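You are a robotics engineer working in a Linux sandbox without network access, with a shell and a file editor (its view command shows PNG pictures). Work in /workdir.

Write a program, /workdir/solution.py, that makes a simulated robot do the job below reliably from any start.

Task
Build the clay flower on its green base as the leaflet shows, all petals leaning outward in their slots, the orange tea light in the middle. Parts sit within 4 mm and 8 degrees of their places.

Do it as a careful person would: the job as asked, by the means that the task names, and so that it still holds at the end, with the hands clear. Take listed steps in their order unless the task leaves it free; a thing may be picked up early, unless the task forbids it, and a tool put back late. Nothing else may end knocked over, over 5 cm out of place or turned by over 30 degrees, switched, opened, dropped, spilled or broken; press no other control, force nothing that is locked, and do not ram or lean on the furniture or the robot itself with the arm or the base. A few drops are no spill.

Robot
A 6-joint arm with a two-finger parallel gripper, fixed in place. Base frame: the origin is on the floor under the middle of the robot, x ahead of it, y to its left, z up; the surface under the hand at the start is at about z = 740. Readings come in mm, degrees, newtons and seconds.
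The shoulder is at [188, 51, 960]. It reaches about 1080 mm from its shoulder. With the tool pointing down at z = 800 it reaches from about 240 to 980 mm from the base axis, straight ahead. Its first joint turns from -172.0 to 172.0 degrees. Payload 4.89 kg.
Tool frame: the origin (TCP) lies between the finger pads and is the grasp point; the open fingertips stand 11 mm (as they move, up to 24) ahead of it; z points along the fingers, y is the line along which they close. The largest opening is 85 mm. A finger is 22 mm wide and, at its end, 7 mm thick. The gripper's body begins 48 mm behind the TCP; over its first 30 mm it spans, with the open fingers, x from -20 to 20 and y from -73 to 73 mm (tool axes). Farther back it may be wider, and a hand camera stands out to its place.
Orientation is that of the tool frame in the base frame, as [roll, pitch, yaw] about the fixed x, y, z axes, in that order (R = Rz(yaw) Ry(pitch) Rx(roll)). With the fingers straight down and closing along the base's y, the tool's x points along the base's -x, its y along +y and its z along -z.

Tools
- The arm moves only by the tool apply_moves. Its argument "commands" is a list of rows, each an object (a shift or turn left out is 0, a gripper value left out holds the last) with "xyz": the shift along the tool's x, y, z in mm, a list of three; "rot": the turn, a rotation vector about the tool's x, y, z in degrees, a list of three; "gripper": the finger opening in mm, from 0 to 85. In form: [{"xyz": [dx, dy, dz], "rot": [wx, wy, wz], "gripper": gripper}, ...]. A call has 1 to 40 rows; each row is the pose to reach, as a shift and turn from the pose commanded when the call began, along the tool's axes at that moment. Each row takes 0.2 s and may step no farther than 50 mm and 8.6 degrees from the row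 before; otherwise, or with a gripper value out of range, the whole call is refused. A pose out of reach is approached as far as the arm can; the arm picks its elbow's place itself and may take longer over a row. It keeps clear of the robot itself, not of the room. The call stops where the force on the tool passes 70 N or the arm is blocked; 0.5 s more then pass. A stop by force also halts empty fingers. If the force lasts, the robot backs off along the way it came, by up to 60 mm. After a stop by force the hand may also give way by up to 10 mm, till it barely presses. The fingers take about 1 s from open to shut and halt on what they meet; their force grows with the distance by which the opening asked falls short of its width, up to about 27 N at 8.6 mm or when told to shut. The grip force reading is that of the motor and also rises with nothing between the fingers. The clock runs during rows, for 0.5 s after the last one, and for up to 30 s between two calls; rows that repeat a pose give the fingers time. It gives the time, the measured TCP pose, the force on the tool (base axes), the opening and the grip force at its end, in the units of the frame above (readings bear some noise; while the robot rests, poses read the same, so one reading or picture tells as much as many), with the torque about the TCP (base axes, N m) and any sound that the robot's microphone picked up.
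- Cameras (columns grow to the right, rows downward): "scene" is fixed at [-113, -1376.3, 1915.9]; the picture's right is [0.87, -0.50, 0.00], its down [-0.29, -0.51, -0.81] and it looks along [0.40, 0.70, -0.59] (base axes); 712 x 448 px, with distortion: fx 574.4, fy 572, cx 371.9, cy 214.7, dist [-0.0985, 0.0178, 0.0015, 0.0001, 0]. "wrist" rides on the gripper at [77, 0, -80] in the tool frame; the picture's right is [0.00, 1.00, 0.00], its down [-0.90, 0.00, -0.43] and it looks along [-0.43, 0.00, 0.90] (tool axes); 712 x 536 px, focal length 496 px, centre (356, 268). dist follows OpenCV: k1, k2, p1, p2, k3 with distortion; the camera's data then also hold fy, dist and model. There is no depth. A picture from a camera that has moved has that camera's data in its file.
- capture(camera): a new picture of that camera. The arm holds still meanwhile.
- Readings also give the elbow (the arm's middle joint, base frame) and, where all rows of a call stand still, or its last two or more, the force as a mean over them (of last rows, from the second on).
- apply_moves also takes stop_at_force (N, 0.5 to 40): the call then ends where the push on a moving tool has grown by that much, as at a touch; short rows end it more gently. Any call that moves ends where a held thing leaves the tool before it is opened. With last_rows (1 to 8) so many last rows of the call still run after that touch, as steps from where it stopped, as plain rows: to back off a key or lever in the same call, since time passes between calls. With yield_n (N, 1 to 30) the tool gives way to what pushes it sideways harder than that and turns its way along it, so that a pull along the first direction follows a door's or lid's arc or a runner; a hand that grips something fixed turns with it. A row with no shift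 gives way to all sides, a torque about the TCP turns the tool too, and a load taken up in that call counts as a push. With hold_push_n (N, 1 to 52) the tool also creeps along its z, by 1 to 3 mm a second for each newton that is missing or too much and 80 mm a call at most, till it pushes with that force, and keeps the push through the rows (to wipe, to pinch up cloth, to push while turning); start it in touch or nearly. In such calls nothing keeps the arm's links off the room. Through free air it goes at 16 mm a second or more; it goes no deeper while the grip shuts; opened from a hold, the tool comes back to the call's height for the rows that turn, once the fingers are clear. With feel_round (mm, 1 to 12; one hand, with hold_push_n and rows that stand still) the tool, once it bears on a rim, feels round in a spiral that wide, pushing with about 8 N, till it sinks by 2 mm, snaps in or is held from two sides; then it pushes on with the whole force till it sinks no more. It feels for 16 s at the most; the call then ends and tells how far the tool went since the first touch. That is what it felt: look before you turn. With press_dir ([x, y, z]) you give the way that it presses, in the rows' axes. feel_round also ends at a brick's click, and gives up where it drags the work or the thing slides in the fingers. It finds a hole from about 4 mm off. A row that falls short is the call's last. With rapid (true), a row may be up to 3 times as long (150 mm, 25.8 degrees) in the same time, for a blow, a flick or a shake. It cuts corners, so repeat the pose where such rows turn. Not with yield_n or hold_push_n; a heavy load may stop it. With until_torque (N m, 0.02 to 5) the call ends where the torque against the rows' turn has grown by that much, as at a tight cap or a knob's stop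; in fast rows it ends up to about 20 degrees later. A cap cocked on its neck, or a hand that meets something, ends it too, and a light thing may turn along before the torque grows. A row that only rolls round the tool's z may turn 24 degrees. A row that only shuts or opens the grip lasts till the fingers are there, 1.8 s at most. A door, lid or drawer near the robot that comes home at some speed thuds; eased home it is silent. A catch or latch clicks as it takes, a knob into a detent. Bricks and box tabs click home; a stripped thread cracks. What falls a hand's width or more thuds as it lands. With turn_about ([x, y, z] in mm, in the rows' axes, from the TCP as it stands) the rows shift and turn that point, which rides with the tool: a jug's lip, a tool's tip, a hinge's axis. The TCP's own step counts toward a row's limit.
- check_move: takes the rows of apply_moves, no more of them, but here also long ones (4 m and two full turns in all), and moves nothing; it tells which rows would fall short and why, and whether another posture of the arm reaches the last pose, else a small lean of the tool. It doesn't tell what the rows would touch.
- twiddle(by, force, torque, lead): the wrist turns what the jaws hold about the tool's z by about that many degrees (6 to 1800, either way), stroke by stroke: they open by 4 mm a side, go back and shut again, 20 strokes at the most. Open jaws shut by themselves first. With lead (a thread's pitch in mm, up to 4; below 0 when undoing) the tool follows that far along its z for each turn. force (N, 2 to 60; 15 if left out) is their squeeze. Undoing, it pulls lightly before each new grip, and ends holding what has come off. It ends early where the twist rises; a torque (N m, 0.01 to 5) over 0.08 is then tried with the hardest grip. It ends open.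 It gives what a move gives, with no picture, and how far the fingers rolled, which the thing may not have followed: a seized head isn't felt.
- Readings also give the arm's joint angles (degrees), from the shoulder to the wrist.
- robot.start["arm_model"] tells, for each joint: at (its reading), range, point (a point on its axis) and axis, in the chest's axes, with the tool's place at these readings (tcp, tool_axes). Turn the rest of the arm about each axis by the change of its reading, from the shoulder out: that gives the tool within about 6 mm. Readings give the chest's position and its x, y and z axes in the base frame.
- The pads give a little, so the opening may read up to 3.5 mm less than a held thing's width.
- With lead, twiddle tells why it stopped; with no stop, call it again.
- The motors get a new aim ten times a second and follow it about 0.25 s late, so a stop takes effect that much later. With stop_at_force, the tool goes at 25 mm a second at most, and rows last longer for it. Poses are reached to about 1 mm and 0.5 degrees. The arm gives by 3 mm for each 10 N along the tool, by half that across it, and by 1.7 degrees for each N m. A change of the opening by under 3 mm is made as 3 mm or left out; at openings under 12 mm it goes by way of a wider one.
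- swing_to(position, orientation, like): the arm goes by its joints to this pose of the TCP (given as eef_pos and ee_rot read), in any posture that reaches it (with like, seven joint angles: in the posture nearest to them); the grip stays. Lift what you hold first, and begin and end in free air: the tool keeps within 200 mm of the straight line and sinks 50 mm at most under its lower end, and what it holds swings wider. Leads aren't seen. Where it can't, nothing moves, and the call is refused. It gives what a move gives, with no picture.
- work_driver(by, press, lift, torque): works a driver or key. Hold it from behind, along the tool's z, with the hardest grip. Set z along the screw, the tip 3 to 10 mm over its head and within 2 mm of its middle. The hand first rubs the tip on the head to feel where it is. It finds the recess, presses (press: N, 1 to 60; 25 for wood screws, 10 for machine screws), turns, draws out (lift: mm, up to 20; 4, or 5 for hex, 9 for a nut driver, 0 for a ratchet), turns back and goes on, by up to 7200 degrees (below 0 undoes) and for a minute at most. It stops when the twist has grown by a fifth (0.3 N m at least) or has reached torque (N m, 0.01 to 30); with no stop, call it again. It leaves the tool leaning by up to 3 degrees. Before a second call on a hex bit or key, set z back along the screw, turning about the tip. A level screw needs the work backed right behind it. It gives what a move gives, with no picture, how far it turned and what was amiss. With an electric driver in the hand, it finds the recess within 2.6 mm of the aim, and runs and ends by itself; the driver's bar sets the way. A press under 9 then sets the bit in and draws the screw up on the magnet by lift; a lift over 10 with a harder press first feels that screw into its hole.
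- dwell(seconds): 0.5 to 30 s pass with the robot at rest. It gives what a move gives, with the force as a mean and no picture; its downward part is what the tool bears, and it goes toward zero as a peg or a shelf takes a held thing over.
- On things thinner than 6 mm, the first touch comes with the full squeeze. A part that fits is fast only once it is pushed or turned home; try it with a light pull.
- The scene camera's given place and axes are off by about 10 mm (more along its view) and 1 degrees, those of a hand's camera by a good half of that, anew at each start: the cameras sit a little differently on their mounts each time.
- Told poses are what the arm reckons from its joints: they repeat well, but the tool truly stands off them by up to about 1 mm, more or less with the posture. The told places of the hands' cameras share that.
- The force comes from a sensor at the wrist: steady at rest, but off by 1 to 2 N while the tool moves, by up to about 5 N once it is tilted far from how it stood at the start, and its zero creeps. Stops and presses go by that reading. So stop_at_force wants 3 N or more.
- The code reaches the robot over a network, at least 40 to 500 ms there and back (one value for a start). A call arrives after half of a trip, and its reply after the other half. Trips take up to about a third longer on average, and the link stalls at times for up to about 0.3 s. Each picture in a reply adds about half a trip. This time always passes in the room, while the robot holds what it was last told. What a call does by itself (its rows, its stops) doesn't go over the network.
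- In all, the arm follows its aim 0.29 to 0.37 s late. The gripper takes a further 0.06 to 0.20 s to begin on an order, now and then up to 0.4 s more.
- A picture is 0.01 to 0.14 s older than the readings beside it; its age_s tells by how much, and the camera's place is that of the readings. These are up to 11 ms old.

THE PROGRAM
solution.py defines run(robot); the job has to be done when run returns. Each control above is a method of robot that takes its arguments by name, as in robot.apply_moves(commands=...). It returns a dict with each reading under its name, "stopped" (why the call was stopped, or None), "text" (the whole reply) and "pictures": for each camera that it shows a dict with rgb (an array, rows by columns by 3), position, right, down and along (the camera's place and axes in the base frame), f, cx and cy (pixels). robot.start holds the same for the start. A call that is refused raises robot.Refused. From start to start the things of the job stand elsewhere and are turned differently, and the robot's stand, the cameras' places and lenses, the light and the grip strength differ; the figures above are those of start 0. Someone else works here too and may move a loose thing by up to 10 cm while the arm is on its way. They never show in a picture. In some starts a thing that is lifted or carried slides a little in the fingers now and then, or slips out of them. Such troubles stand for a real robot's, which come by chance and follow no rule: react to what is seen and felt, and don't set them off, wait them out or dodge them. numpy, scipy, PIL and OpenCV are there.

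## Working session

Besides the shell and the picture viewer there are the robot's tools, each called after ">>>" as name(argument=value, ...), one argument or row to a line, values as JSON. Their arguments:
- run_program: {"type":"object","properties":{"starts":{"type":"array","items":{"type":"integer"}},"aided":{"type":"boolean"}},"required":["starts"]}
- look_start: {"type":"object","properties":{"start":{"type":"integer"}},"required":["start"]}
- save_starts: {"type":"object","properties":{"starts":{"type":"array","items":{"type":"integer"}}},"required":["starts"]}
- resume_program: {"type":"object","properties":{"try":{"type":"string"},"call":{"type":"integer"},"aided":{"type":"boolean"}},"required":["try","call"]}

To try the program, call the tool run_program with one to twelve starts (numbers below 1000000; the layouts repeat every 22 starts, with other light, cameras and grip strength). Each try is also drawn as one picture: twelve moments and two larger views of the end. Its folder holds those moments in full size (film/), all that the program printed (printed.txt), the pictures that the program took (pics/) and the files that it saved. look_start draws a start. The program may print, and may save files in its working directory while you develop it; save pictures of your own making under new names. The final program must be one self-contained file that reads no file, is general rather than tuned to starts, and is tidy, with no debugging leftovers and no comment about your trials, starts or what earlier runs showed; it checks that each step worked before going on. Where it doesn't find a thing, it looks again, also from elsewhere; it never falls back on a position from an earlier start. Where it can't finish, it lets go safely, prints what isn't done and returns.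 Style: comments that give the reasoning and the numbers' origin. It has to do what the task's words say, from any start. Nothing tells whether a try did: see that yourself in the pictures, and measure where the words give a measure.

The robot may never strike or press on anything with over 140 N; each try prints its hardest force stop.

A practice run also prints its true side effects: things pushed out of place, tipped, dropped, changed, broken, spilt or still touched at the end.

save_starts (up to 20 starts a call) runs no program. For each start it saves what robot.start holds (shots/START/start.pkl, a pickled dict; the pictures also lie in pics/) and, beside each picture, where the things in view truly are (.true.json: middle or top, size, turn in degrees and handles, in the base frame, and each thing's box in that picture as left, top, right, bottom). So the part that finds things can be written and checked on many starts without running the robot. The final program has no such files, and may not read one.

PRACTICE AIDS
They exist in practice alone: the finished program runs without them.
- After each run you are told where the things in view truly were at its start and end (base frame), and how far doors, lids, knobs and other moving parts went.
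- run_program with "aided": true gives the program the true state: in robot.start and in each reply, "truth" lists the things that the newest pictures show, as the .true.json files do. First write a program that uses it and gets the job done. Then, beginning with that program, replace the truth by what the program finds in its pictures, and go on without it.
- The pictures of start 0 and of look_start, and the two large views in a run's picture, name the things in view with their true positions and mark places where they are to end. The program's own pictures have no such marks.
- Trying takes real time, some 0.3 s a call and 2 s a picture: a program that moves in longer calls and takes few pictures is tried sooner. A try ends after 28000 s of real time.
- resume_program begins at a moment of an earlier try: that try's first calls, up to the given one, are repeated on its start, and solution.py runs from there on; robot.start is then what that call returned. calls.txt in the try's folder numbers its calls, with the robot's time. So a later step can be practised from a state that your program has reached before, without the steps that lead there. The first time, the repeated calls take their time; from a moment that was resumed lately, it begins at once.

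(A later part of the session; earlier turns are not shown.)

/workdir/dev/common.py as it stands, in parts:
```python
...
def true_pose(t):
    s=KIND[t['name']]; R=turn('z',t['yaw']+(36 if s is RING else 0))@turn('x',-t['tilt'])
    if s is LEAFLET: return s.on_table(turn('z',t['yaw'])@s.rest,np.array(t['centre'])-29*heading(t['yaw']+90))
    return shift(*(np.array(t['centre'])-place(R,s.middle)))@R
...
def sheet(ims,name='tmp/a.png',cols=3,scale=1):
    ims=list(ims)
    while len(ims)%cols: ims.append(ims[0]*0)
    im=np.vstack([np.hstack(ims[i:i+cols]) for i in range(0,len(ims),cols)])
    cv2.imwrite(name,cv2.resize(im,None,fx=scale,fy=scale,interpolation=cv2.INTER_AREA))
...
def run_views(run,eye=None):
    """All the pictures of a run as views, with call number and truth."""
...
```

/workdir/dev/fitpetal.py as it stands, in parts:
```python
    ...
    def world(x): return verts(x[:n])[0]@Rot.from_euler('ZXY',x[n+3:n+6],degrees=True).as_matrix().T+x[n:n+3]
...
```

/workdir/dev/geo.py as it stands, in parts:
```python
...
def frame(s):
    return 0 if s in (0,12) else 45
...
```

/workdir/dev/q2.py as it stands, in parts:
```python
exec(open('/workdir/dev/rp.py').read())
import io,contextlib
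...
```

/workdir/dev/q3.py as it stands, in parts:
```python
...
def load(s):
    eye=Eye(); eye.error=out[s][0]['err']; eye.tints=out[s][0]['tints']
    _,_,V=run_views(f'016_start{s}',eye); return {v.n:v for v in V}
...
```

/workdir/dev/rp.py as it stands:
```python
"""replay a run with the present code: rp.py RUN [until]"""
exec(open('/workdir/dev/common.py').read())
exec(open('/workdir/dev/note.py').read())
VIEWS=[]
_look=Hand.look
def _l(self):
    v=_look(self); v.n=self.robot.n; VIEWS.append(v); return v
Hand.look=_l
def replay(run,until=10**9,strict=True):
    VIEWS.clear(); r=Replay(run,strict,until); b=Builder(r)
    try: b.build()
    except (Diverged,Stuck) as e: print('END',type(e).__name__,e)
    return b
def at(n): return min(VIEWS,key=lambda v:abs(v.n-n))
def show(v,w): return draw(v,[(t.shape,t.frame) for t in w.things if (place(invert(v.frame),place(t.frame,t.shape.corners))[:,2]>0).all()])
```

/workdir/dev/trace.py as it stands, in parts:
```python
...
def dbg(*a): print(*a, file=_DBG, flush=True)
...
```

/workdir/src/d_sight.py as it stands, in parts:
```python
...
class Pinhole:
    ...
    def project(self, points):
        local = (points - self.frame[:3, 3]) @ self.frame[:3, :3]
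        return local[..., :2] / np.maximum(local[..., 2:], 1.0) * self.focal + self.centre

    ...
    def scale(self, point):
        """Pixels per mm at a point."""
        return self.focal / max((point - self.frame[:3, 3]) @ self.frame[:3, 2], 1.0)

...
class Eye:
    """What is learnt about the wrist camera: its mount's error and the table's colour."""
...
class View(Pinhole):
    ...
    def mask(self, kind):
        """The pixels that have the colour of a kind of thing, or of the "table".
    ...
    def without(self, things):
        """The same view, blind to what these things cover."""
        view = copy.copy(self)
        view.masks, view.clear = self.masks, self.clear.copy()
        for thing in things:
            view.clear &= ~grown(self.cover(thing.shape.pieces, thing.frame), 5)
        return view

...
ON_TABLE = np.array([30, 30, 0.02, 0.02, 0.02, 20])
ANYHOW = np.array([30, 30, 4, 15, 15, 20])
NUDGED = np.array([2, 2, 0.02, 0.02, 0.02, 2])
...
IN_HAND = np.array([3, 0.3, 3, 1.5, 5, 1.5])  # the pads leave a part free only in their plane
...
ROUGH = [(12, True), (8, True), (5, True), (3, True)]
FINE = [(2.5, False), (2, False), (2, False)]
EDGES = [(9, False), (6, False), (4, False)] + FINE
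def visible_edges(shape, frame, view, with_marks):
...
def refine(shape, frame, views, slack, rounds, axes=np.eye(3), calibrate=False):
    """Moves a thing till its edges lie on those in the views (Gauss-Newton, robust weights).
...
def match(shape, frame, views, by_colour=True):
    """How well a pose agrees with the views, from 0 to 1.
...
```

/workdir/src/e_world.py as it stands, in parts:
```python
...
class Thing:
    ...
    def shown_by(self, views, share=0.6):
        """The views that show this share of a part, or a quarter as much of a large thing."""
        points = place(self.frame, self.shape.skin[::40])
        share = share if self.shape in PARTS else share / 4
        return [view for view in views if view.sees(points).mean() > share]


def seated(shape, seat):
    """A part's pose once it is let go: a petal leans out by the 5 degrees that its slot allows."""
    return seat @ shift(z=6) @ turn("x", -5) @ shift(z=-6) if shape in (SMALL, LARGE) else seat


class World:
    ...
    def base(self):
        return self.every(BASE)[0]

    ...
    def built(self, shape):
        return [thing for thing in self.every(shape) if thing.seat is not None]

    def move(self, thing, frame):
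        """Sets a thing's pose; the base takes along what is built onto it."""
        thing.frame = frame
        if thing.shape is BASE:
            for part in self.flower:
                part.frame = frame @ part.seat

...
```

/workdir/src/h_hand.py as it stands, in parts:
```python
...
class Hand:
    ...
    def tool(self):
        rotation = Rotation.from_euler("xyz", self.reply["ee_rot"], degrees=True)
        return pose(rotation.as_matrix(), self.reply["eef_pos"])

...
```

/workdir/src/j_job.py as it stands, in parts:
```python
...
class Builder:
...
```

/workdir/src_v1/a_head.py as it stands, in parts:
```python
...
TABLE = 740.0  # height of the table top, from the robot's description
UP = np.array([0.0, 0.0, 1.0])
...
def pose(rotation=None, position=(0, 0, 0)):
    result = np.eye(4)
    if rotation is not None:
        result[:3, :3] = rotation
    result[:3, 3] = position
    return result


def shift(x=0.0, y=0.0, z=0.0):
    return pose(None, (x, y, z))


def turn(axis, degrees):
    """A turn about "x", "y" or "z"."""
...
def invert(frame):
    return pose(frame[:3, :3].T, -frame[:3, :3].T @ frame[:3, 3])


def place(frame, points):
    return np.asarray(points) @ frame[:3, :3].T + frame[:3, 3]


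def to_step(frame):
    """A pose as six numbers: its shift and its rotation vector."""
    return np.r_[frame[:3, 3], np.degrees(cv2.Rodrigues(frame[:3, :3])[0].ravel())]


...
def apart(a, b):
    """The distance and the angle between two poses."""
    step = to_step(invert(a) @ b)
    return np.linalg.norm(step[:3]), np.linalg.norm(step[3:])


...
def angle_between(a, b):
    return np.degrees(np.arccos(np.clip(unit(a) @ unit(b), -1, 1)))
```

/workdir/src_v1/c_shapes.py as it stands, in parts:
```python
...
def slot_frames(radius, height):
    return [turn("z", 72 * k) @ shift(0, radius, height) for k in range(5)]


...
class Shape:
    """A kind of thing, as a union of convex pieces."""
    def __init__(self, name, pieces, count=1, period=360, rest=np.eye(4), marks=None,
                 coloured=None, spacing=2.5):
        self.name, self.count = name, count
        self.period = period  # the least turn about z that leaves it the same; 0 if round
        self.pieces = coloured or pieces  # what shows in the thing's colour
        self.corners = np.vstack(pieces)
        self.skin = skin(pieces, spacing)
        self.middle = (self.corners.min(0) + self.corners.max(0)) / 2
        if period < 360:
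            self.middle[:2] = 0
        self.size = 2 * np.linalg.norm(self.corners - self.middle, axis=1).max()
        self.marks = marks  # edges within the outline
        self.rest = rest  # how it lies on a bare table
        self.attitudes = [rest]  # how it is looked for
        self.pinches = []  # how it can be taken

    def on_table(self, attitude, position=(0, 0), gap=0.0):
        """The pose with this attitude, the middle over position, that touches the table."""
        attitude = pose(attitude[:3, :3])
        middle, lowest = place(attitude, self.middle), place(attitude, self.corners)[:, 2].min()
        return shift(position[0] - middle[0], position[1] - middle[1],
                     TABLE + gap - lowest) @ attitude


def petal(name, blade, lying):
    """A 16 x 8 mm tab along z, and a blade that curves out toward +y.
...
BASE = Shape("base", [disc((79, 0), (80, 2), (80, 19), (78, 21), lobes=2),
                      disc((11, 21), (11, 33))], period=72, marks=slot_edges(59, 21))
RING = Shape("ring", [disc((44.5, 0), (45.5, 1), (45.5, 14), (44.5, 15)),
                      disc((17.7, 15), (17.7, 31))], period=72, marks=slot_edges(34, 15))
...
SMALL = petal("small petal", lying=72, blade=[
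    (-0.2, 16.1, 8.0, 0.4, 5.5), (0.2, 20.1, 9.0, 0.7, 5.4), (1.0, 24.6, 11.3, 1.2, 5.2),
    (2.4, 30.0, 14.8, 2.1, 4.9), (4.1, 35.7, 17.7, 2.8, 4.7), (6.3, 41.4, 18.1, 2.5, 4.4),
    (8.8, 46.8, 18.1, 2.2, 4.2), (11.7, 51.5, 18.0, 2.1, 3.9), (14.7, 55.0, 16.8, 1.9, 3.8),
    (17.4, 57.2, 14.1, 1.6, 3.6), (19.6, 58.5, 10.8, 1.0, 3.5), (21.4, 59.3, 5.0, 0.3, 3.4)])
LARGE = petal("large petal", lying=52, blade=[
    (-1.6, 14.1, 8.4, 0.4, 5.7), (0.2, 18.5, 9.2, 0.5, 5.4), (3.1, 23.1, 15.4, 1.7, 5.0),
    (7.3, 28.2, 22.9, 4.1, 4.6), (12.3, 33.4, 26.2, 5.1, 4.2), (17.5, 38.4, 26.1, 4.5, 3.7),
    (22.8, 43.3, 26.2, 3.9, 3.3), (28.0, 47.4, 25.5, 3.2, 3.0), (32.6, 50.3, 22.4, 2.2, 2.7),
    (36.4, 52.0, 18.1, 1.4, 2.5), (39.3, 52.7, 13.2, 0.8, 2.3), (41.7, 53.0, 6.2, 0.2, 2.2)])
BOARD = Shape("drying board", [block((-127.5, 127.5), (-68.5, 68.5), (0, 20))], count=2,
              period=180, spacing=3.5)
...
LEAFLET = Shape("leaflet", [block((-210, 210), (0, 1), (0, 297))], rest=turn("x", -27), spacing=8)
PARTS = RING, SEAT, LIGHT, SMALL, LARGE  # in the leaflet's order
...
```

```bash
cd /workdir && cat > dev/rep.py <<'E'
"""compact report of runs: rep.py 018_start3 ..."""
import sys,re,pickle,glob,numpy as np
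np.set_printoptions(suppress=True,linewidth=170,precision=1)
runs=[r for a in sys.argv[1:] for r in sorted(glob.glob(f'/workdir/runs/{a}*'))]
for run in runs:
    L=open(run+'/dbg.txt').read().split('\n'); print('==',run.split('/')[-1], L[0][:75] if L else '')
    tag=''; out=[]
    for l in L:
        nums=lambda s:[float(x) for x in re.findall(r'-?\d+\.?\d*',s)]
        if l.startswith('#'):
            if 'choose' in l: tag=l.split()[0]+' '+l.split("'")[1]
            if 'take False' in l or 'HOLDING' in l or 'anyway' in l or ' search' in l: out.append(l[:110])
            if 'choose' in l and float(l.split('score ')[1][:4])<0.68: out.append(l[:110])
        elif l.startswith('   held'):
            n=nums(l)
            if np.linalg.norm(n[:3])>2.5 or np.linalg.norm(n[3:6])>4 or n[8]<0.7: out.append(tag+l[2:120])
        elif l.startswith('   before'):
            n=nums(l)
            if n[-1]<0.6 or np.linalg.norm(n[:3])>1.5: out.append(tag+l[2:])
        elif l.startswith('   there'):
            if nums(l)[0]<0.45: out.append(tag+l[2:])
        elif l.startswith('   base'):
            n=nums(l)
            if n[3]<0.62 or np.abs(n[:3]).max()>1: out.append(tag+l[2:])
        elif l.startswith('   insert'):
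            n=nums(l)
            if n[4]>2.5 or n[0] or n[1]: out.append(tag+l[2:])
        elif l.startswith(('   dropped','   bumped','   #','   ALERT')) or not l.startswith(' ') and l: out.append(tag+' '+l[:150])
    print('\n'.join('  '+o for o in out))
    print('  moves',sum('set_down' in l for l in L),'blind',sum(l.endswith('blind') for l in L),'printed:',open(run+'/printed.txt').read()[:200])
    try: start,log=pickle.load(open(run+'/log.pkl','rb'))
    except Exception: continue
    # things that moved while the hand was far
    seen={}
    for n,(name,kw,r) in enumerate([(0,0,start)]+log):
        for t in r.get('truth') or []:
            k=t['name']
            if 'petal' in k and 'ring' not in k and 'board' not in k: continue
            c=np.array(t['centre'])
            if k in seen and np.linalg.norm(c-seen[k])>3 and c[2]<760 and seen[k][2]<760: print('  MOVED',n,k,seen[k],c)
            seen[k]=c
E
python3 dev/rep.py 018
```

```text
== 018_start3 #52 t105 survey ([1, 1, 1, 1, 5, 5, 2, 1], 'calib', [-2.9, 4.8, 1.6, 0.0, -
  #122 t259 build_in HOLDING
  #128 t275 set_down ([465.0, 327.0, 749.0], {'anyway': True})
  #141 tea light insert (0, 0) [-0.25  0.15  2.53] [0.29 0.08 1.  ]
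  #352 large petal base [ 0.24 -0.17 -1.49] 0.73
  #379 large petal base [-0.02  0.21  1.41] 0.84
  moves 2 blind 0 printed: 
== 018_start4 #51 t91 survey ([1, 1, 1, 1, 5, 5, 2, 1], 'calib', [-0.3, 2.1, -0.4, 0.5, 0
  #429 large petal there 0.00
  #429 large petal base [2.94 0.12 2.03] 0.78
  #429 large petal there 0.00
  #429 large petal insert (0, 0) [ 0.03  0.07 12.68] [-1.04  0.27  1.2 ]
  #429 large petal insert (0, 2) [-0.29  1.73 12.74] [-1.25  0.34  0.9 ]
  #429 large petal insert (0, -2) [ 0.08 -2.73 12.91] [-1.14  0.26  0.3 ]
  #429 large petal insert (1.7, 0) [ 1.92  0.76 11.67] [-1.08  2.18  1.2 ]
  #429 large petal insert (1.7, 0) [ 1.15  0.22 12.24] [-1.09  1.47  1.4 ]
  #429 large petal insert (1.7, 0) [ 1.53  0.65 11.7 ] [0.12 0.62 0.7 ]
  #429 large petal insert (-1.7, 0) [-1.1  -0.38 12.8 ] [-0.94  0.28  1.1 ]
  #429 large petal insert (0, 4) [-0.69  3.62 12.7 ] [-1.37  0.43  0.  ]
  #429 large petal insert (0, -4) [ 0.26 -3.94 12.8 ] [-1.34  1.04  1.4 ]
  #429 large petal insert (0, -4) [-0.59 -4.59 12.74] [-1.08  0.57  0.6 ]
  #429 large petal base [-3.1   0.12 -1.67] 0.92
  #429 large petal there 0.00
  moves 3 blind 0 printed: 
== 018_start5 #51 t97 survey ([1, 1, 1, 1, 5, 5, 2, 1], 'calib', [2.7, 2.2, -14.1, -0.1, 
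  #247 t509 search ('small petal', array([565.11, 689.1 , 743.19]))
  #252 t519 choose ('small petal', [564.0, 690.0, 744.0], 'tilt', '72', 'score 0.67')
  #341 large petal base [ 0.12 -0.   -1.68] 0.71
  #432 large petal insert (0, 0) [0.26 1.43 6.99] [ 0.07  1.91 -0.5 ]
  #432 large petal base [3.86 0.76 0.31] 0.59
  #461 large petal before [0.16 0.18 0.26] 0.20
  #464 t1011 take False toll 0.0 cost 0.25 lean 0 cam 0.0 width 51.7/72.4 open 72
  #491 large petal there 0.00
  #491 large petal there 0.00
  #491 large petal insert (0, 0) [-0.33 -0.41 12.53] [0.28 0.15 0.8 ]
  #491 large petal insert (0, 2) [0.4  2.98 9.6 ] [0.55 0.3  0.7 ]
  #491 large petal insert (0, -2) [-0.02 -2.1  12.46] [ 0.17 -0.38  0.6 ]
  #491 large petal insert (1.7, 0) [ 1.64 -0.58 12.26] [ 0.07 -0.39  0.6 ]
  #491 large petal insert (-1.7, 0) [-1.56 -0.35 12.36] [-0.47 -0.19  0.5 ]
  #491 large petal insert (0, 4) [ 1.13  4.57 -1.55] [ 0.88 -0.35  0.9 ]
  #491 large petal base [-2.77 -0.7   0.49] 0.84
  moves 5 blind 0 printed: 
== 018_start6 #46 t92 survey ([1, 1, 1, 1, 5, 5, 2, 1], 'calib', [0.8, -6.1, -4.3, -0.2, 
  #372 large petal base [ 1.07  1.33 -1.82] 0.74
  #417 large petal base [ 3.    0.45 -0.16] 0.63
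  #463 large petal there 0.00
  #463 large petal base [-0.79  0.52  0.49] 0.54
  #463 large petal base [-0.49  0.45  0.25] 0.59
  #463 large petal there 0.00
  #463 large petal insert (0, 0) [-0.59  0.7  12.63] [0.48 0.55 1.3 ]
  #463 large petal insert (0, 2) [ 0.09  1.61 12.66] [ 0.3  -0.28  0.3 ]
  #463 large petal insert (0, -2) [-0.28 -2.11 12.76] [-0.02  0.22  0.4 ]
  #463 large petal insert (1.7, 0) [ 1.68 -0.2  12.66] [0.22 0.02 0.3 ]
  #463 large petal insert (-1.7, 0) [-1.37 -0.02 12.56] [-0.03 -0.14  0.8 ]
  #463 large petal insert (0, 4) [-0.03  5.53 -1.34] [0.26 0.52 0.1 ]
  #463 large petal base [-3.37 -1.8   1.2 ] 0.68
  moves 5 blind 0 printed: 
  MOVED 158 letter block [909.  11. 756.] [986.  39. 756.]
  MOVED 159 letter block [986.  39. 756.] [909.  11. 756.]
  MOVED 159 letter block [909.  11. 756.] [986.  39. 756.]
```

View /workdir/runs/018_start5/film.png

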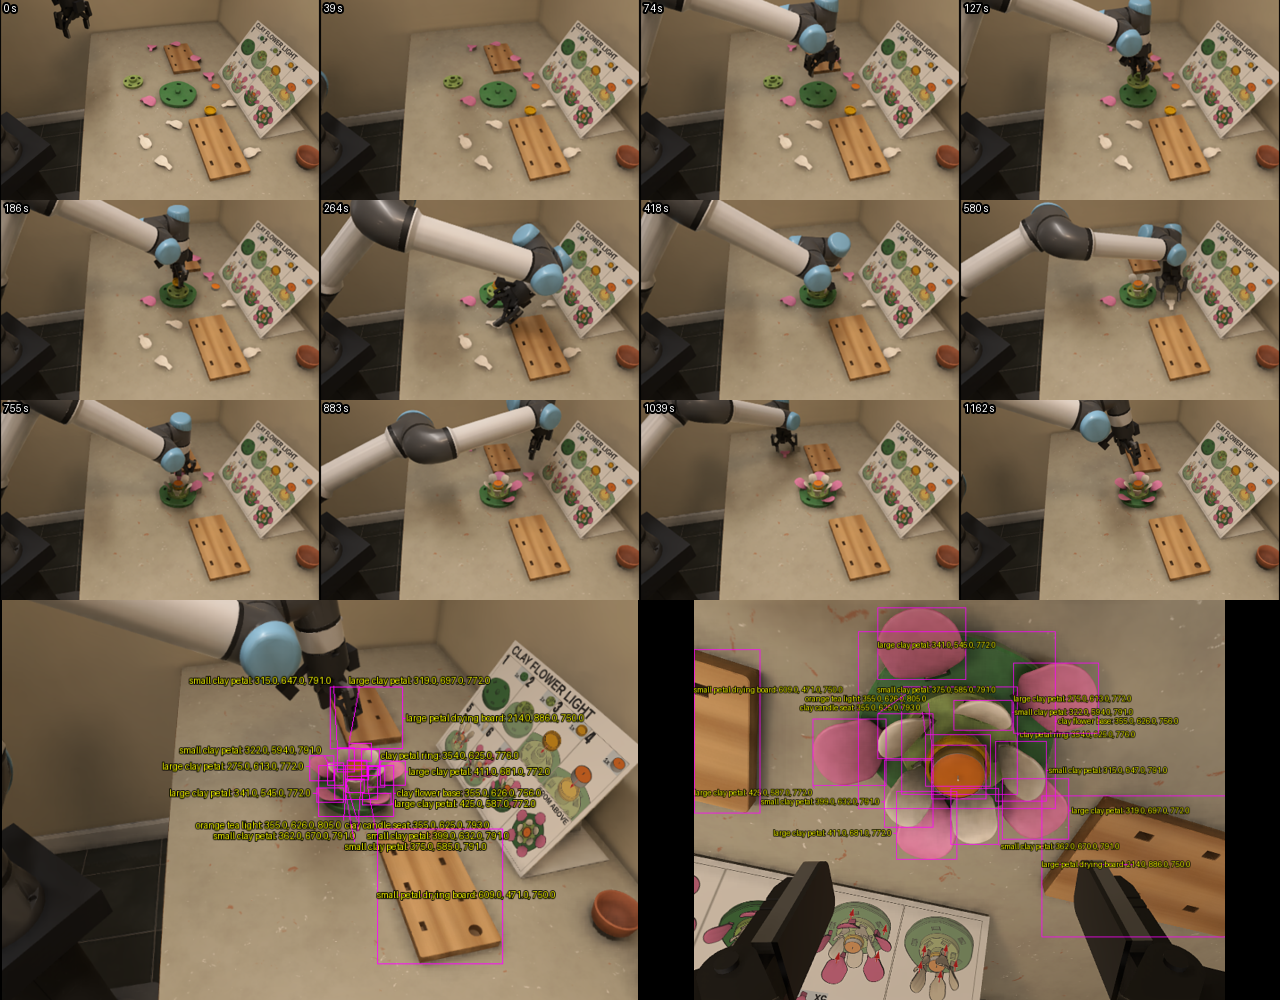

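```bash
cd /workdir && cat > dev/q6.py <<'E'
"""replay runs, and store the state at each hover and inspection"""
exec(open('/workdir/dev/rp.py').read())
import io,contextlib
REC=[]; B=[]
_i=Builder.__init__
def __i(s,r): _i(s,r); B[:]=[s]
Builder.__init__=__i
def snap(): return [(t.shape.name,t.frame.copy(),None if t.seat is None else t.seat.copy(),t.score) for t in B[0].world.things]
_a=Builder.aim
def _aim(s,support,seat,view):
    REC.append(dict(kind='hover',n=view.n,things=snap(),shape=s.hand.load.shape.name,held=s.hand.load.frame.copy(),seat=seat,support=support.shape.name)); r=_a(s,support,seat,view); REC[-1]['target']=r; return r
Builder.aim=_aim
_f=World.fit_flower
def _ff(s,views):
    REC.append(dict(kind='inspect',ns=[v.n for v in VIEWS[-len(views):]],things=snap())); return _f(s,views)
World.fit_flower=_ff
for run in sys.argv[1:]:
    REC.clear()
    with contextlib.redirect_stdout(io.StringIO()): replay(run)
    pickle.dump(dict(rec=REC,err=B[0].hand.eye.error,tints=B[0].hand.eye.tints),open(f'tmp/{run}.pkl','wb'))
E
cp -r src src_018
(python3 dev/q6.py 018_start3 018_start4 &  python3 dev/q6.py 018_start5 018_start6; wait) 2>&1 | tail; grep -h "^   \(ring\|candle seat\|tea light\|small petal\|large petal\) \['" runs/018_start5/dbg.txt | tail -22 | cut -c1-170
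```

```text
   small petal ['0.91/0.69', '0.89/0.53', '0.88/0.46', '0.92/0.36', '0.83/0.41'] 
   large petal ['0.88/0.87', '0.87/0.86'] ['0.25/0.00', '0.26/0.00', '0.18/0.00']
   ring ['0.83/0.78'] 
   candle seat ['0.91/0.80'] 
   tea light ['0.96/0.92'] 
   small petal ['0.92/0.70', '0.91/0.54', '0.88/0.45', '0.91/0.36', '0.84/0.41'] 
   large petal ['0.87/0.86', '0.87/0.87', '0.91/0.90'] ['0.23/0.00', '0.25/0.00']
   ring ['0.60/0.28'] 
   candle seat ['0.63/0.51'] 
   tea light ['0.80/0.77'] 
   small petal ['0.91/0.71', '0.88/0.54', '0.90/0.48', '0.92/0.36', '0.52/0.16'] 
   large petal ['0.91/0.90', '0.38/0.27', '0.91/0.90', '0.39/0.30'] ['0.29/0.00']
   ring ['0.60/0.15'] 
   candle seat ['0.86/0.77'] 
   tea light ['0.96/0.90'] 
   small petal ['0.84/0.63', '0.85/0.51', '0.93/0.35', '0.91/0.37', '0.68/0.33'] 
   large petal ['0.85/0.84', '0.64/0.31', '0.89/0.88', '0.38/0.28'] ['0.27/0.00']
   ring ['0.59/0.42'] 
   candle seat ['0.96/0.80'] 
   tea light ['0.94/0.89'] 
   small petal ['0.91/0.70', '0.92/0.67', '0.91/0.51', '0.85/0.46', '0.86/0.47'] 
   large petal ['0.90/0.89', '0.89/0.88', '0.86/0.85', '0.90/0.89', '0.91/0.90'] 
```

```bash
cd /workdir && python3 - <<'E'
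def sub(path,old,new,count=1):
    s=open(path).read()
    assert s.count(old)>=1,(path,old)
    open(path,'w').write(s.replace(old,new) if count==0 else s.replace(old,new,count))
sub('src/c_shapes.py','''        self.skin = skin(pieces, spacing)
''','''        self.body, self.spacing = pieces, spacing
''')
sub('src/c_shapes.py','''    def on_table(self, attitude''','''    @functools.cached_property
    def skin(self):
        return skin(self.body, self.spacing)

    def on_table(self, attitude''')
E
cat > dev/q7.py <<'E'
exec(open('/workdir/dev/common.py').read())
NAME={s.name:s for s in PARTS+(BASE,BOARD,LEAFLET)}
def load(run):
    D=pickle.load(open(f'tmp/{run}.pkl','rb')); eye=Eye(); eye.error=D['err']; eye.tints=D['tints']
    _,_,V=run_views(run,eye); return D['rec'],{v.n:v for v in V}
def world_of(r):
    w=World()
    for n,f,seat,sc in r['things']:
        t=Thing(NAME[n],f,sc); t.seat=seat; w.things.append(t)
    return w
def whole(w): return Shape("flower",BASE.pieces+[place(p.seat,piece) for p in w.flower for piece in p.shape.pieces],period=72)
if __name__=='__main__':
  for run in sys.argv[1:]:
    rec,V=load(run); B0=world_of(rec[0]).base.frame; print(run)
    for r in rec:
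        if r['kind']!='inspect': continue
        w=world_of(r); views=[V[n] for n in r['ns']]
        if len(w.flower)<7: continue
        for p in w.built(LARGE):   # undo drift
            p.seat=min([seated(LARGE,s) for s in slot_frames(59,7)],key=lambda s:apart(s,p.seat)[0])
        S=whole(w); t=time.time()
        res=[]
        for d in (np.eye(4),shift(3,-2)@turn('z',2)):
            f=refine(S,B0@d,views,ON_TABLE,EDGES); res+=[to_step(invert(B0)@f)[[0,1,5]],'%.2f'%match(S,f,views,False)]
        print(len(w.flower),*res,'off10 %.2f'%match(S,B0@shift(10),views,False),'%.1fs'%(time.time()-t))
E
python3 dev/q7.py 018_start4 018_start5 018_start6
```

```text
018_start4
7 [ 0.18 -0.18  0.01] 0.86 [ 0.18 -0.18  0.01] 0.86 off10 0.32 0.3s
8 [0.21 0.15 0.16] 0.86 [0.21 0.15 0.16] 0.86 off10 0.32 0.3s
9 [0.2  0.06 0.01] 0.82 [0.2  0.06 0.01] 0.82 off10 0.32 0.4s
10 [0.14 0.06 0.21] 0.80 [0.14 0.06 0.2 ] 0.80 off10 0.30 0.4s
11 [ 0.36 -0.08  0.31] 0.78 [ 0.37 -0.08  0.31] 0.78 off10 0.28 0.5s
12 [ 0.42 -0.07  0.35] 0.76 [ 0.41 -0.07  0.35] 0.76 off10 0.28 0.5s
12 [0.33 0.   0.25] 0.63 [0.33 0.01 0.26] 0.62 off10 0.28 0.5s
12 [ 0.13  0.22 -0.13] 0.68 [ 0.13  0.22 -0.13] 0.68 off10 0.26 0.5s
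13 [ 0.37 -0.15  0.05] 0.78 [ 0.37 -0.15  0.05] 0.78 off10 0.27 0.6s
018_start5
7 [-0.1   0.07 -0.07] 0.87 [-0.1   0.07 -0.07] 0.87 off10 0.27 0.3s
8 [ 0.13  0.18 -0.25] 0.85 [ 0.13  0.18 -0.25] 0.85 off10 0.31 0.3s
9 [-0.11  0.07  0.63] 0.81 [-0.11  0.07  0.63] 0.81 off10 0.27 0.3s
10 [0.4  0.11 0.52] 0.73 [0.47 0.16 0.5 ] 0.72 off10 0.25 0.4s
11 [-0.33  0.07  0.11] 0.76 [-0.33  0.08  0.1 ] 0.76 off10 0.25 0.4s
12 [-0.4   0.11  0.23] 0.76 [-0.39  0.11  0.21] 0.76 off10 0.24 0.4s
12 [-0.26  0.05  0.41] 0.62 [-0.27  0.05  0.41] 0.62 off10 0.24 0.5s
13 [ 0.65 -0.03  0.11] 0.76 [ 0.65 -0.03  0.11] 0.76 off10 0.26 0.5s
018_start6
7 [ 0.23  0.15 -0.84] 0.73 [ 0.25  0.13 -0.8 ] 0.73 off10 0.28 0.3s
8 [-0.05  0.13 -0.58] 0.81 [-0.05  0.13 -0.58] 0.81 off10 0.25 0.3s
9 [-0.07  0.04  0.46] 0.75 [-0.07  0.03  0.46] 0.75 off10 0.24 0.3s
10 [-0.01  0.6  -0.06] 0.76 [-0.01  0.6  -0.06] 0.76 off10 0.23 0.4s
11 [-0.06  0.18  0.26] 0.72 [-0.05  0.19  0.25] 0.72 off10 0.24 0.4s
12 [-0.19  0.19  0.18] 0.71 [-0.19  0.19  0.17] 0.71 off10 0.23 0.5s
12 [-0.31  0.07  0.02] 0.62 [-0.31  0.06  0.01] 0.62 off10 0.23 0.4s
13 [ 0.09  0.58 -0.14] 0.72 [ 0.08  0.58 -0.15] 0.72 off10 0.21 0.5s
```

```bash
cd /workdir && cat > dev/q8.py <<'E'
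exec(open('/workdir/dev/q7.py').read().split("if __name__")[0])
for run in sys.argv[1:]:
    rec,V=load(run); B0=world_of(rec[0]).base.frame; print(run)
    start,log=pickle.load(open(f'runs/{run}/log.pkl','rb'))
    for r in rec:
        if r['kind']!='hover': continue
        w=world_of(r); v=V[r['n']]; shape=NAME[r['shape']]
        for p in w.built(LARGE): p.seat=min([seated(LARGE,s) for s in slot_frames(59,7)],key=lambda s:apart(s,p.seat)[0])
        w.move(w.base,B0)
        S=whole(w); S.marks=BASE.marks if len(w.flower)<4 else None
        sup=w.built(RING)[0].frame if shape is SMALL else B0
        slot=sup@r['seat']
        view=v.without([Thing(shape,v.tool@r['held'])])
        f=refine(S,B0,[view],NUDGED,EDGES[1:])
        # final pose: the call before the gripper opens
        k=r['n']
        while k<len(log) and log[k][0]!='capture' and not(log[k][0]=='apply_moves' and 'gripper' in log[k][1]['commands'][0]): k+=1
        if log[k][0]=='capture': continue
        rep=log[k-1][2]; T=pose(Rotation.from_euler('xyz',rep['ee_rot'],degrees=True).as_matrix(),rep['eef_pos'])
        F=slot[:3,:3].T@(np.array(rep['force'])-log[r['n']-2][2]['force'])
        print(r['shape'][:6],'whole',place(invert(slot),(f@invert(B0)@slot)[:3,3])[:2],'%.2f'%match(S,f,[view],False),len(visible_edges(S,f,view,True)[0]),'off10 %.2f'%match(S,refine(S,B0@shift(8,6),[view],NUDGED,EDGES[1:]),[view],False),'aim',place(invert(slot),r['target'][:3,3])[:2],'end',place(invert(slot),(T@r['held'])[:3,3]),'F',F[:2])
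E
python3 dev/q8.py 018_start4 018_start5 018_start6
```

```text
018_start4
ring whole [-0.04  0.07] 0.96 414 off10 0.29 aim [-0.04  0.07] end [0.28 0.05 1.01] F [-0.05  0.31]
candle whole [ 0.1 -0. ] 0.94 479 off10 0.32 aim [ 0.1 -0. ] end [0.5  0.26 1.13] F [-0.01 -0.67]
tea li whole [-0.19  0.15] 0.94 474 off10 0.33 aim [-0.19  0.15] end [0.29 0.59 2.44] F [ 0.5  -0.07]
small  whole [ 0.09 -0.46] 0.89 380 off10 0.34 aim [ 0.2 -0. ] end [-0.05 -0.7   0.56] F [ 0.15 -0.89]
small  whole [ 0.39 -0.19] 0.83 292 off10 0.23 aim [ 0.29 -0.04] end [-0.55 -0.22  0.49] F [ 0.49 -0.07]
small  whole [-0.48 -0.26] 0.84 292 off10 0.29 aim [-0.08 -0.18] end [-0.04  0.06  0.1 ] F [ 0.58 -0.03]
small  whole [-0.34 -0.17] 0.91 293 off10 0.17 aim [ 0.14 -0.5 ] end [-0.22 -0.46  0.62] F [-0.13 -0.49]
small  whole [ 0.04 -0.22] 0.82 350 off10 0.26 aim [-0.27 -0.14] end [-0.3  -0.34  0.26] F [ 0.57 -0.27]
large  whole [-0.4  -0.09] 0.73 289 off10 0.22 aim [-0.27 -0.1 ] end [-0.38  0.46 -1.65] F [-0.85 -0.71]
large  whole [-0.05 -0.7 ] 0.70 289 off10 0.20 aim [-0.15 -0.43] end [ 0.27  0.51 -1.73] F [-0.57  1.3 ]
large  whole [-0.2  -0.06] 0.77 293 off10 0.21 aim [-0.05 -0.02] end [-0.53  1.06 -1.17] F [-0.95  1.65]
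large  whole [-0.19 -0.6 ] 0.81 293 off10 0.24 aim [ 0.12 -0.34] end [ 0.16  0.39 -1.36] F [1.18 1.03]
large  whole [-0.02 -0.74] 0.61 283 off10 0.20 aim [ 0.01 -0.17] end [ 0.1   0.86 -1.42] F [ 0.44 -0.23]
018_start5
ring whole [0.07 0.01] 0.95 405 off10 0.28 aim [0.07 0.01] end [0.13 0.07 1.26] F [ 0.51 -0.01]
candle whole [0.  0.1] 0.92 458 off10 0.31 aim [-0.   0.1] end [0.64 0.19 0.55] F [0.22 0.  ]
tea li whole [-0.03  0.02] 0.92 462 off10 0.33 aim [-0.03  0.02] end [0.34 0.22 1.73] F [0.41 1.33]
small  whole [-0.05  0.05] 0.83 315 off10 0.31 aim [-0.37  0.66] end [-0.19  0.66  0.89] F [-0.38  0.44]
small  whole [-0.14 -0.19] 0.81 277 off10 0.20 aim [ 0.39 -0.22] end [-0.2  -0.5  -0.04] F [ 0.49 -0.07]
small  whole [-0.03 -0.2 ] 0.77 279 off10 0.25 aim [-0.06 -0.5 ] end [ 0.68 -0.99  0.46] F [ 0.67 -0.44]
small  whole [ 0.03 -0.23] 0.84 286 off10 0.24 aim [-0.02 -0.41] end [-0.24 -0.66  0.41] F [-0.71 -0.1 ]
small  whole [ 0.07 -0.47] 0.84 344 off10 0.25 aim [0.11 0.09] end [-0.12 -0.35  0.46] F [ 0.21 -0.21]
large  whole [-0.34  0.19] 0.76 263 off10 0.24 aim [-0.15  0.13] end [-0.3   1.81 -1.64] F [-0.07 -0.07]
large  whole [0.71 0.69] 0.72 298 off10 0.22 aim [0.01 0.11] end [-0.11  0.07 -0.87] F [-0.45 -0.  ]
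large  whole [-0.65 -0.09] 0.76 303 off10 0.18 aim [ 1.63 -0.21] end [ 0.62  1.47 -1.56] F [-0.41  0.35]
large  whole [ 0.17 -0.11] 0.77 302 off10 0.24 aim [ 0.02 -0.15] end [ 0.2  -0.14 -0.77] F [0.74 0.2 ]
large  whole [-0.14  0.03] 0.70 345 off10 0.22 aim [-1.74 -2.61] end [-0.56  1.95 -1.55] F [ 0.87 -0.36]
018_start6
ring whole [-0.03  0.05] 0.90 400 off10 0.25 aim [-0.03  0.05] end [-0.28 -0.14  1.58] F [-0.05  0.67]
candle whole [0.05 0.21] 0.91 461 off10 0.28 aim [0.05 0.21] end [-0.06  0.16  0.84] F [0.02 0.2 ]
tea li whole [-0.05 -0.05] 0.90 500 off10 0.29 aim [-0.05 -0.05] end [ 0.26 -0.84  2.35] F [ 0.09 -0.11]
small  whole [0.38 0.04] 0.78 345 off10 0.27 aim [0.09 0.72] end [0.53 0.14 0.42] F [-0.22 -0.02]
small  whole [0.56 0.33] 0.73 327 off10 0.22 aim [ 0.63 -0.04] end [ 0.63 -0.19  1.04] F [0.3  0.48]
small  whole [ 0.36 -0.06] 0.63 342 off10 0.17 aim [0.93 1.03] end [1.05 0.89 0.27] F [0.3  0.74]
small  whole [0.2  0.87] 0.68 376 off10 0.17 aim [-0.05  0.11] end [-0.09  0.12  0.45] F [ 0.29 -0.12]
small  whole [0.72 0.07] 0.75 358 off10 0.25 aim [-0.06 -0.19] end [ 0.38 -0.41  0.6 ] F [ 0.07 -0.41]
large  whole [0.92 0.33] 0.76 348 off10 0.20 aim [0.24 0.21] end [ 0.23  1.38 -1.51] F [0.17 0.15]
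large  whole [0.77 0.67] 0.59 322 off10 0.19 aim [-0.25  0.16] end [-0.17  0.46 -0.7 ] F [-0.31  1.03]
large  whole [0.5  0.29] 0.49 380 off10 0.17 aim [ 0.32 -0.08] end [ 0.52  0.78 -1.04] F [-0.49  1.22]
large  whole [0.19 0.07] 0.62 365 off10 0.17 aim [0.07 0.01] end [-0.37  0.25 -0.97] F [0.41 1.23]
large  whole [ 0.59 -0.18] 0.56 379 off10 0.22 aim [ 0.12 -3.96] end [ 0.24  1.57 -1.36] F [0.27 0.51]
```

```bash
cd /workdir && cat > dev/q9.py <<'E'
exec(open('/workdir/dev/q7.py').read().split("if __name__")[0])
BL=np.array([
    (-1.6, 14.1, 8.4, 0.4, 5.7), (0.2, 18.5, 9.2, 0.5, 5.4), (3.1, 23.1, 15.4, 1.7, 5.0),
    (7.3, 28.2, 22.9, 4.1, 4.6), (12.3, 33.4, 26.2, 5.1, 4.2), (17.5, 38.4, 26.1, 4.5, 3.7),
    (22.8, 43.3, 26.2, 3.9, 3.3), (28.0, 47.4, 25.5, 3.2, 3.0), (32.6, 50.3, 22.4, 2.2, 2.7),
    (36.4, 52.0, 18.1, 1.4, 2.5), (39.3, 52.7, 13.2, 0.8, 2.3), (41.7, 53.0, 6.2, 0.2, 2.2)])
D=[]
for run in sys.argv[1:]:
    rec,V=load(run); B0=world_of(rec[0]).base.frame
    start,log=pickle.load(open(f'runs/{run}/log.pkl','rb'))
    for r in rec:
        if r['kind']!='hover' or r['shape']!='large petal': continue
        k=r['n']
        while k<len(log) and log[k][0]!='capture' and not(log[k][0]=='apply_moves' and 'gripper' in log[k][1]['commands'][0]): k+=1
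        if log[k][0]=='capture': continue
        rep=log[k-1][2]; T=pose(Rotation.from_euler('xyz',rep['ee_rot'],degrees=True).as_matrix(),rep['eef_pos'])
        D.append((V[r['n']],r['held'],T,B0@r['seat']))
def test(S):
    R=[]
    for v,held,T,sl in D:
        f=refine(S,v.tool@held,[v],IN_HAND*2,EDGES[2:]+FINE,v.tool[:3,:3])
        R.append(np.r_[to_step(invert(sl)@T@invert(v.tool)@f),match(S,f,[v],False)])
    return np.median(R,0),np.std(R,0)[:3]
print(len(D),*test(LARGE))
v,held,T,sl=D[0]
ims=[]
for v,held,T,sl in D[::5][:4]:
    f=v.tool@held; c=v.project(place(f,(0,4,14))); im=cv2.resize(cv2.getRectSubPix(v.rgb[:,:,::-1].copy(),(130,130),tuple(c)),None,fx=4,fy=4,interpolation=cv2.INTER_CUBIC)
    im=np.clip(im*1.8,0,255).astype(np.uint8)
    p,n=visible_edges(LARGE,f,v,False)
    for u in (v.project(p)-c+65)*4: cv2.circle(im,(int(u[0]),int(u[1])),1,(255,255,0),-1)
    ims.append(im)
sheet(ims,cols=2)
for k,kt in ((1,.985),(.992,.985),(.99,.975)):
    bl=BL.copy(); bl[2:,2]*=k; bl[:2,2]*=kt; S=petal('l',bl,52); S.pieces[0]=S.pieces[0]*(kt,1,1); print(k,kt,*test(S))
E
python3 dev/q9.py 018_start3 018_start4 018_start5 018_start6
```

```text
20 [-0.01  0.81 -1.25  0.11  0.13  0.16  0.89] [0.39 0.59 0.37]
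1 0.985 [-0.06  0.84 -1.27  0.19  0.22 -0.08  0.88] [0.39 0.58 0.36]
0.992 0.985 [-0.06  0.83 -1.28  0.5   0.3   0.02  0.85] [0.35 0.68 0.46]
0.99 0.975 [-0.12  0.85 -1.36  0.59  0.23 -0.03  0.84] [0.45 0.71 0.49]
```

View /workdir/tmp/a.png

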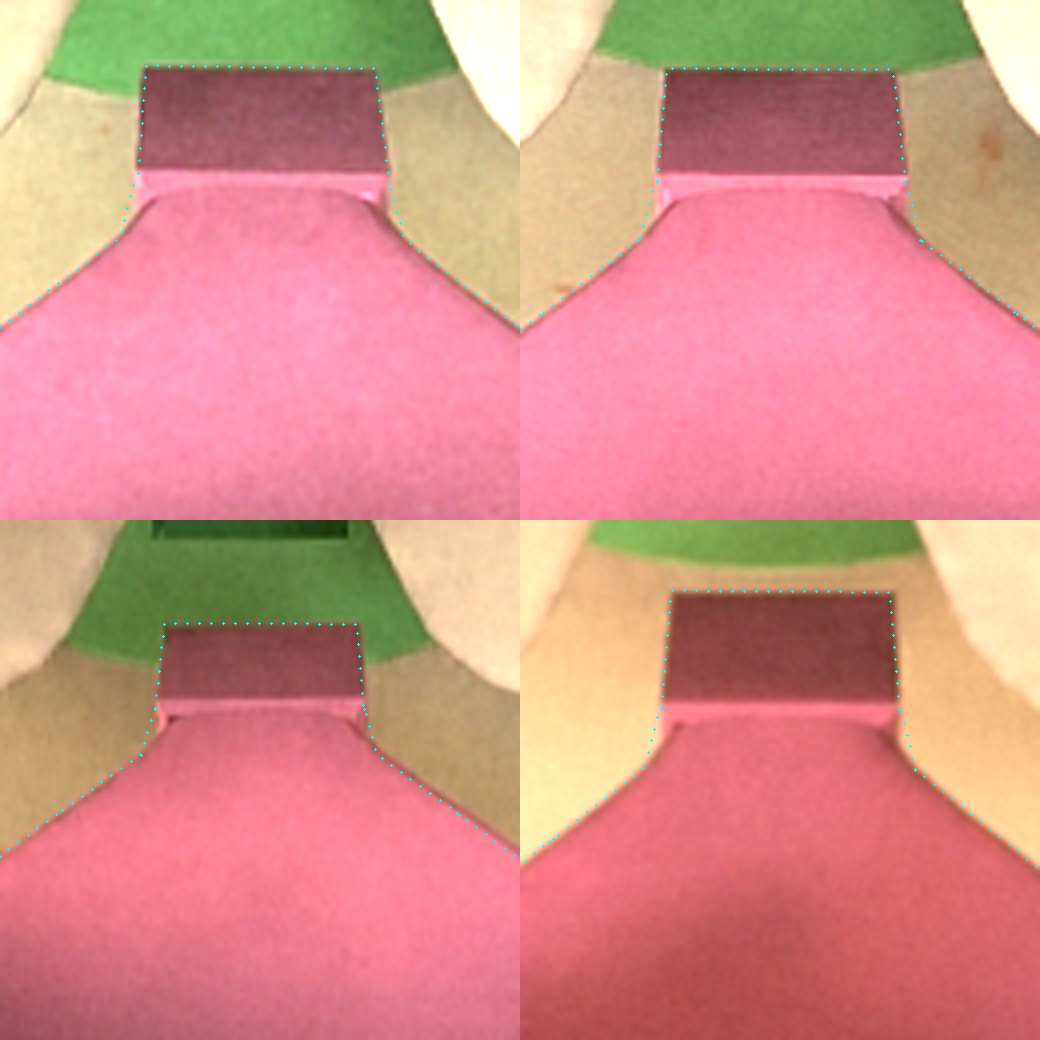

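```bash
cd /workdir && python3 - <<'E'
s=open('dev/q9.py').read()
s=s[:s.index('v,held,T,sl=D[0]')]+'''
TV=[]
for run in sys.argv[1:3]:
    rec,V=load(run); ns=sorted(V)
    for a,b in zip(ns,ns[1:]):
        for t in V[a].truth or []:
            if t['name']=='large clay petal' and t['centre'][2]<745:
                f=true_pose(t); th=Thing(LARGE,f)
                if len(th.shown_by([V[a],V[b]],.95))==2 and min(V[a].scale(th.middle),V[b].scale(th.middle))>2 and any(u['name']==t['name'] and u['centre']==t['centre'] for u in V[b].truth): TV.append(([V[a],V[b]],f,t))
print(len(TV),set(t['tilt'] for _,_,t in TV),TV[0][2])
def table(S):
    R=[]
    for vs,f,t in TV[:14]:
        g=refine(S,S.on_table(f,t['centre']),vs,ANYHOW,ROUGH+FINE*2)
        R.append((angle_between(g[:3,2],UP),place(g,S.corners)[:,2].min()-TABLE,match(S,g,vs,False)))
    c=place(S.rest,S.corners); tab=c[:16,2].min(); return np.median(R,0), 'rest gap tab-belly %.2f'%(tab-c[16:,2].min())
print(table(LARGE))
for dy,dz,ro in ((.8,-1.3,0),(.8,-1.3,1),(.8,-1.3,-1),(1.2,-1.3,0),(.4,-1.3,0)):
    bl=BL.copy(); bl[:,:2]+=dy,dz
    c,s_=np.cos(np.radians(ro)),np.sin(np.radians(ro)); bl[:,:2]=(bl[:,:2]-(0,15))@[[c,-s_],[s_,c]]+(0,15)
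    S=petal('l',bl,52); S.mask=0
    for v in [d[0] for d in D]+[v for vs,_,_ in TV for v in vs]: v.mask(LARGE); v.masks[S]=v.masks[LARGE]
    print(dy,dz,ro,*test(S),*table(S))
'''
open('dev/q9.py','w').write(s)
E
python3 dev/q9.py 018_start3 018_start4 018_start5 018_start6
```

```text
20 [-0.01  0.81 -1.25  0.11  0.13  0.16  0.89] [0.39 0.59 0.37]
20 {51} {'name': 'large clay petal', 'centre': [390.0, 444.0, 743.0], 'size': [52.0, 47.0, 53.0], 'yaw': 135.0, 'tilt': 51, 'foot_top_z': [708.0, 778.0]}
(array([52.49, -0.83,  0.87]), 'rest gap tab-belly -1.03')
0.8 -1.3 0 [-0.05  0.09 -0.03  0.37  0.1   0.17  0.9 ] [0.38 0.58 0.39] [51.58 -0.4   0.86] rest gap tab-belly 0.40
0.8 -1.3 1 [-0.04  0.09  0.15  0.88  0.11  0.14  0.9 ] [0.39 0.55 0.37] [50.85 -0.51  0.87] rest gap tab-belly 1.34
0.8 -1.3 -1 [-0.04  0.23 -0.31 -0.13  0.1   0.14  0.89] [0.39 0.59 0.4 ] [52.73 -0.32  0.85] rest gap tab-belly -0.55
1.2 -1.3 0 [-0.01  0.46 -0.65  1.41  0.1   0.11  0.88] [0.39 0.6  0.42] [51.93 -0.26  0.84] rest gap tab-belly 0.71
0.4 -1.3 0 [-0.05 -0.15  0.41 -0.57  0.1   0.18  0.9 ] [0.38 0.56 0.38] [52.47 -0.32  0.88] rest gap tab-belly 0.08
```

```bash
cd /workdir && sed -n '/^#122/,+0p;' runs/018_start3/dbg.txt; grep -B6 "^#122" runs/018_start3/dbg.txt | cut -c1-150; cat > dev/moved.py <<'E'
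"""parts whose true place changed while they weren't in the hand"""
import sys,glob,pickle,numpy as np
def moved(run):
    start,log=pickle.load(open(run+'/log.pkl','rb')); known=[]; out=[]; lastgrip=-99; tools=[]
    for n,(name,kw,r) in enumerate([(0,0,start)]+log):
        if name=='apply_moves' and r['gripper_width']<84: tools.append((n,np.array(r['eef_pos'])))
        for t in r.get('truth') or []:
            c=np.array(t['centre'])
            if not any(w in t['name'] for w in ('clay','tea light','board','leaflet')): continue
            if any(k==t['name'] and np.linalg.norm(c-p)<2.5 for k,p,_ in known): continue
            byhand=any(np.linalg.norm(p-c)<55 for m,p in tools if m>n-25)
            near=[(round(float(np.linalg.norm(c-p))),m) for k,p,m in known if k==t['name']]
            if n>60 and not byhand and c[2]<770: out.append((n,t['name'],t['centre'],min(near,default=None)))
            known.append((t['name'],c,n))
    return out
if __name__=='__main__':
    for a in sys.argv[1:]:
        for run in sorted(glob.glob(f'/workdir/runs/{a}*')): print(run.split('/')[-1],moved(run))
E
python3 dev/moved.py 016 018; grep -A9 -B3 "^#461" runs/018_start5/dbg.txt | cut -c1-150
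```

```text
#122 t259 build_in HOLDING
#112 t237 choose ('tea light', [465.0, 328.0, 748.0], 'tilt', '0', 'score 0.89')
   before [-0.16  0.32  0.  ] 0.76
#118 t253 take True toll 0.0 cost 0.33 lean 0 cam 0.0 width 38.0/38.4 open 58
   held fit: d [ 0.5  -0.09 -1.68] rot [-0.02  0.25  0.02] edge 0.77>0.98 score 0.96 w 38.4
   there 0.93
   support base [ 0.24  0.21 -0.01] 150 0.93 
#122 t259 build_in HOLDING
016_start0 []
016_start1 [(392, 'large clay petal', [341.0, 691.0, 763.0], (112, 275))]
016_start2 []
018_start3 []
018_start4 []
018_start5 [(462, 'large clay petal', [30.0, 819.0, 743.0], (73, 0))]
018_start6 []
   small petal ['0.91/0.71', '0.88/0.54', '0.90/0.48', '0.92/0.36', '0.52/0.16'] 
   large petal ['0.91/0.90', '0.38/0.27', '0.91/0.90', '0.39/0.30'] ['0.29/0.00']
#455 t992 inspect 
#461 t1005 choose ('large petal', [22.0, 891.0, 744.0], 'tilt', '54', 'score 0.79')
   before [0.16 0.18 0.26] 0.20
#464 t1011 take False toll 0.0 cost 0.25 lean 0 cam 0.0 width 51.7/72.4 open 72
#475 t1029 choose ('large petal', [30.0, 819.0, 743.0], 'tilt', '53', 'score 0.77')
   before [0.1  0.11 0.14] 0.87
#481 t1043 take True toll 0.0 cost 0.25 lean 1 cam 0.0 width 51.7/51.6 open 72
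#486 t1058 set_down ([99.0, 775.0, 744.0], {})
#491 t1064 choose ('large petal', [99.0, 774.0, 743.0], 'tilt', '54', 'score 0.82')
   before [-0.25  0.04  0.06] 0.78
#498 t1079 take True toll 0.0 cost 0.65 lean 40 cam 0.6 width 51.7/52.0 open 72
```

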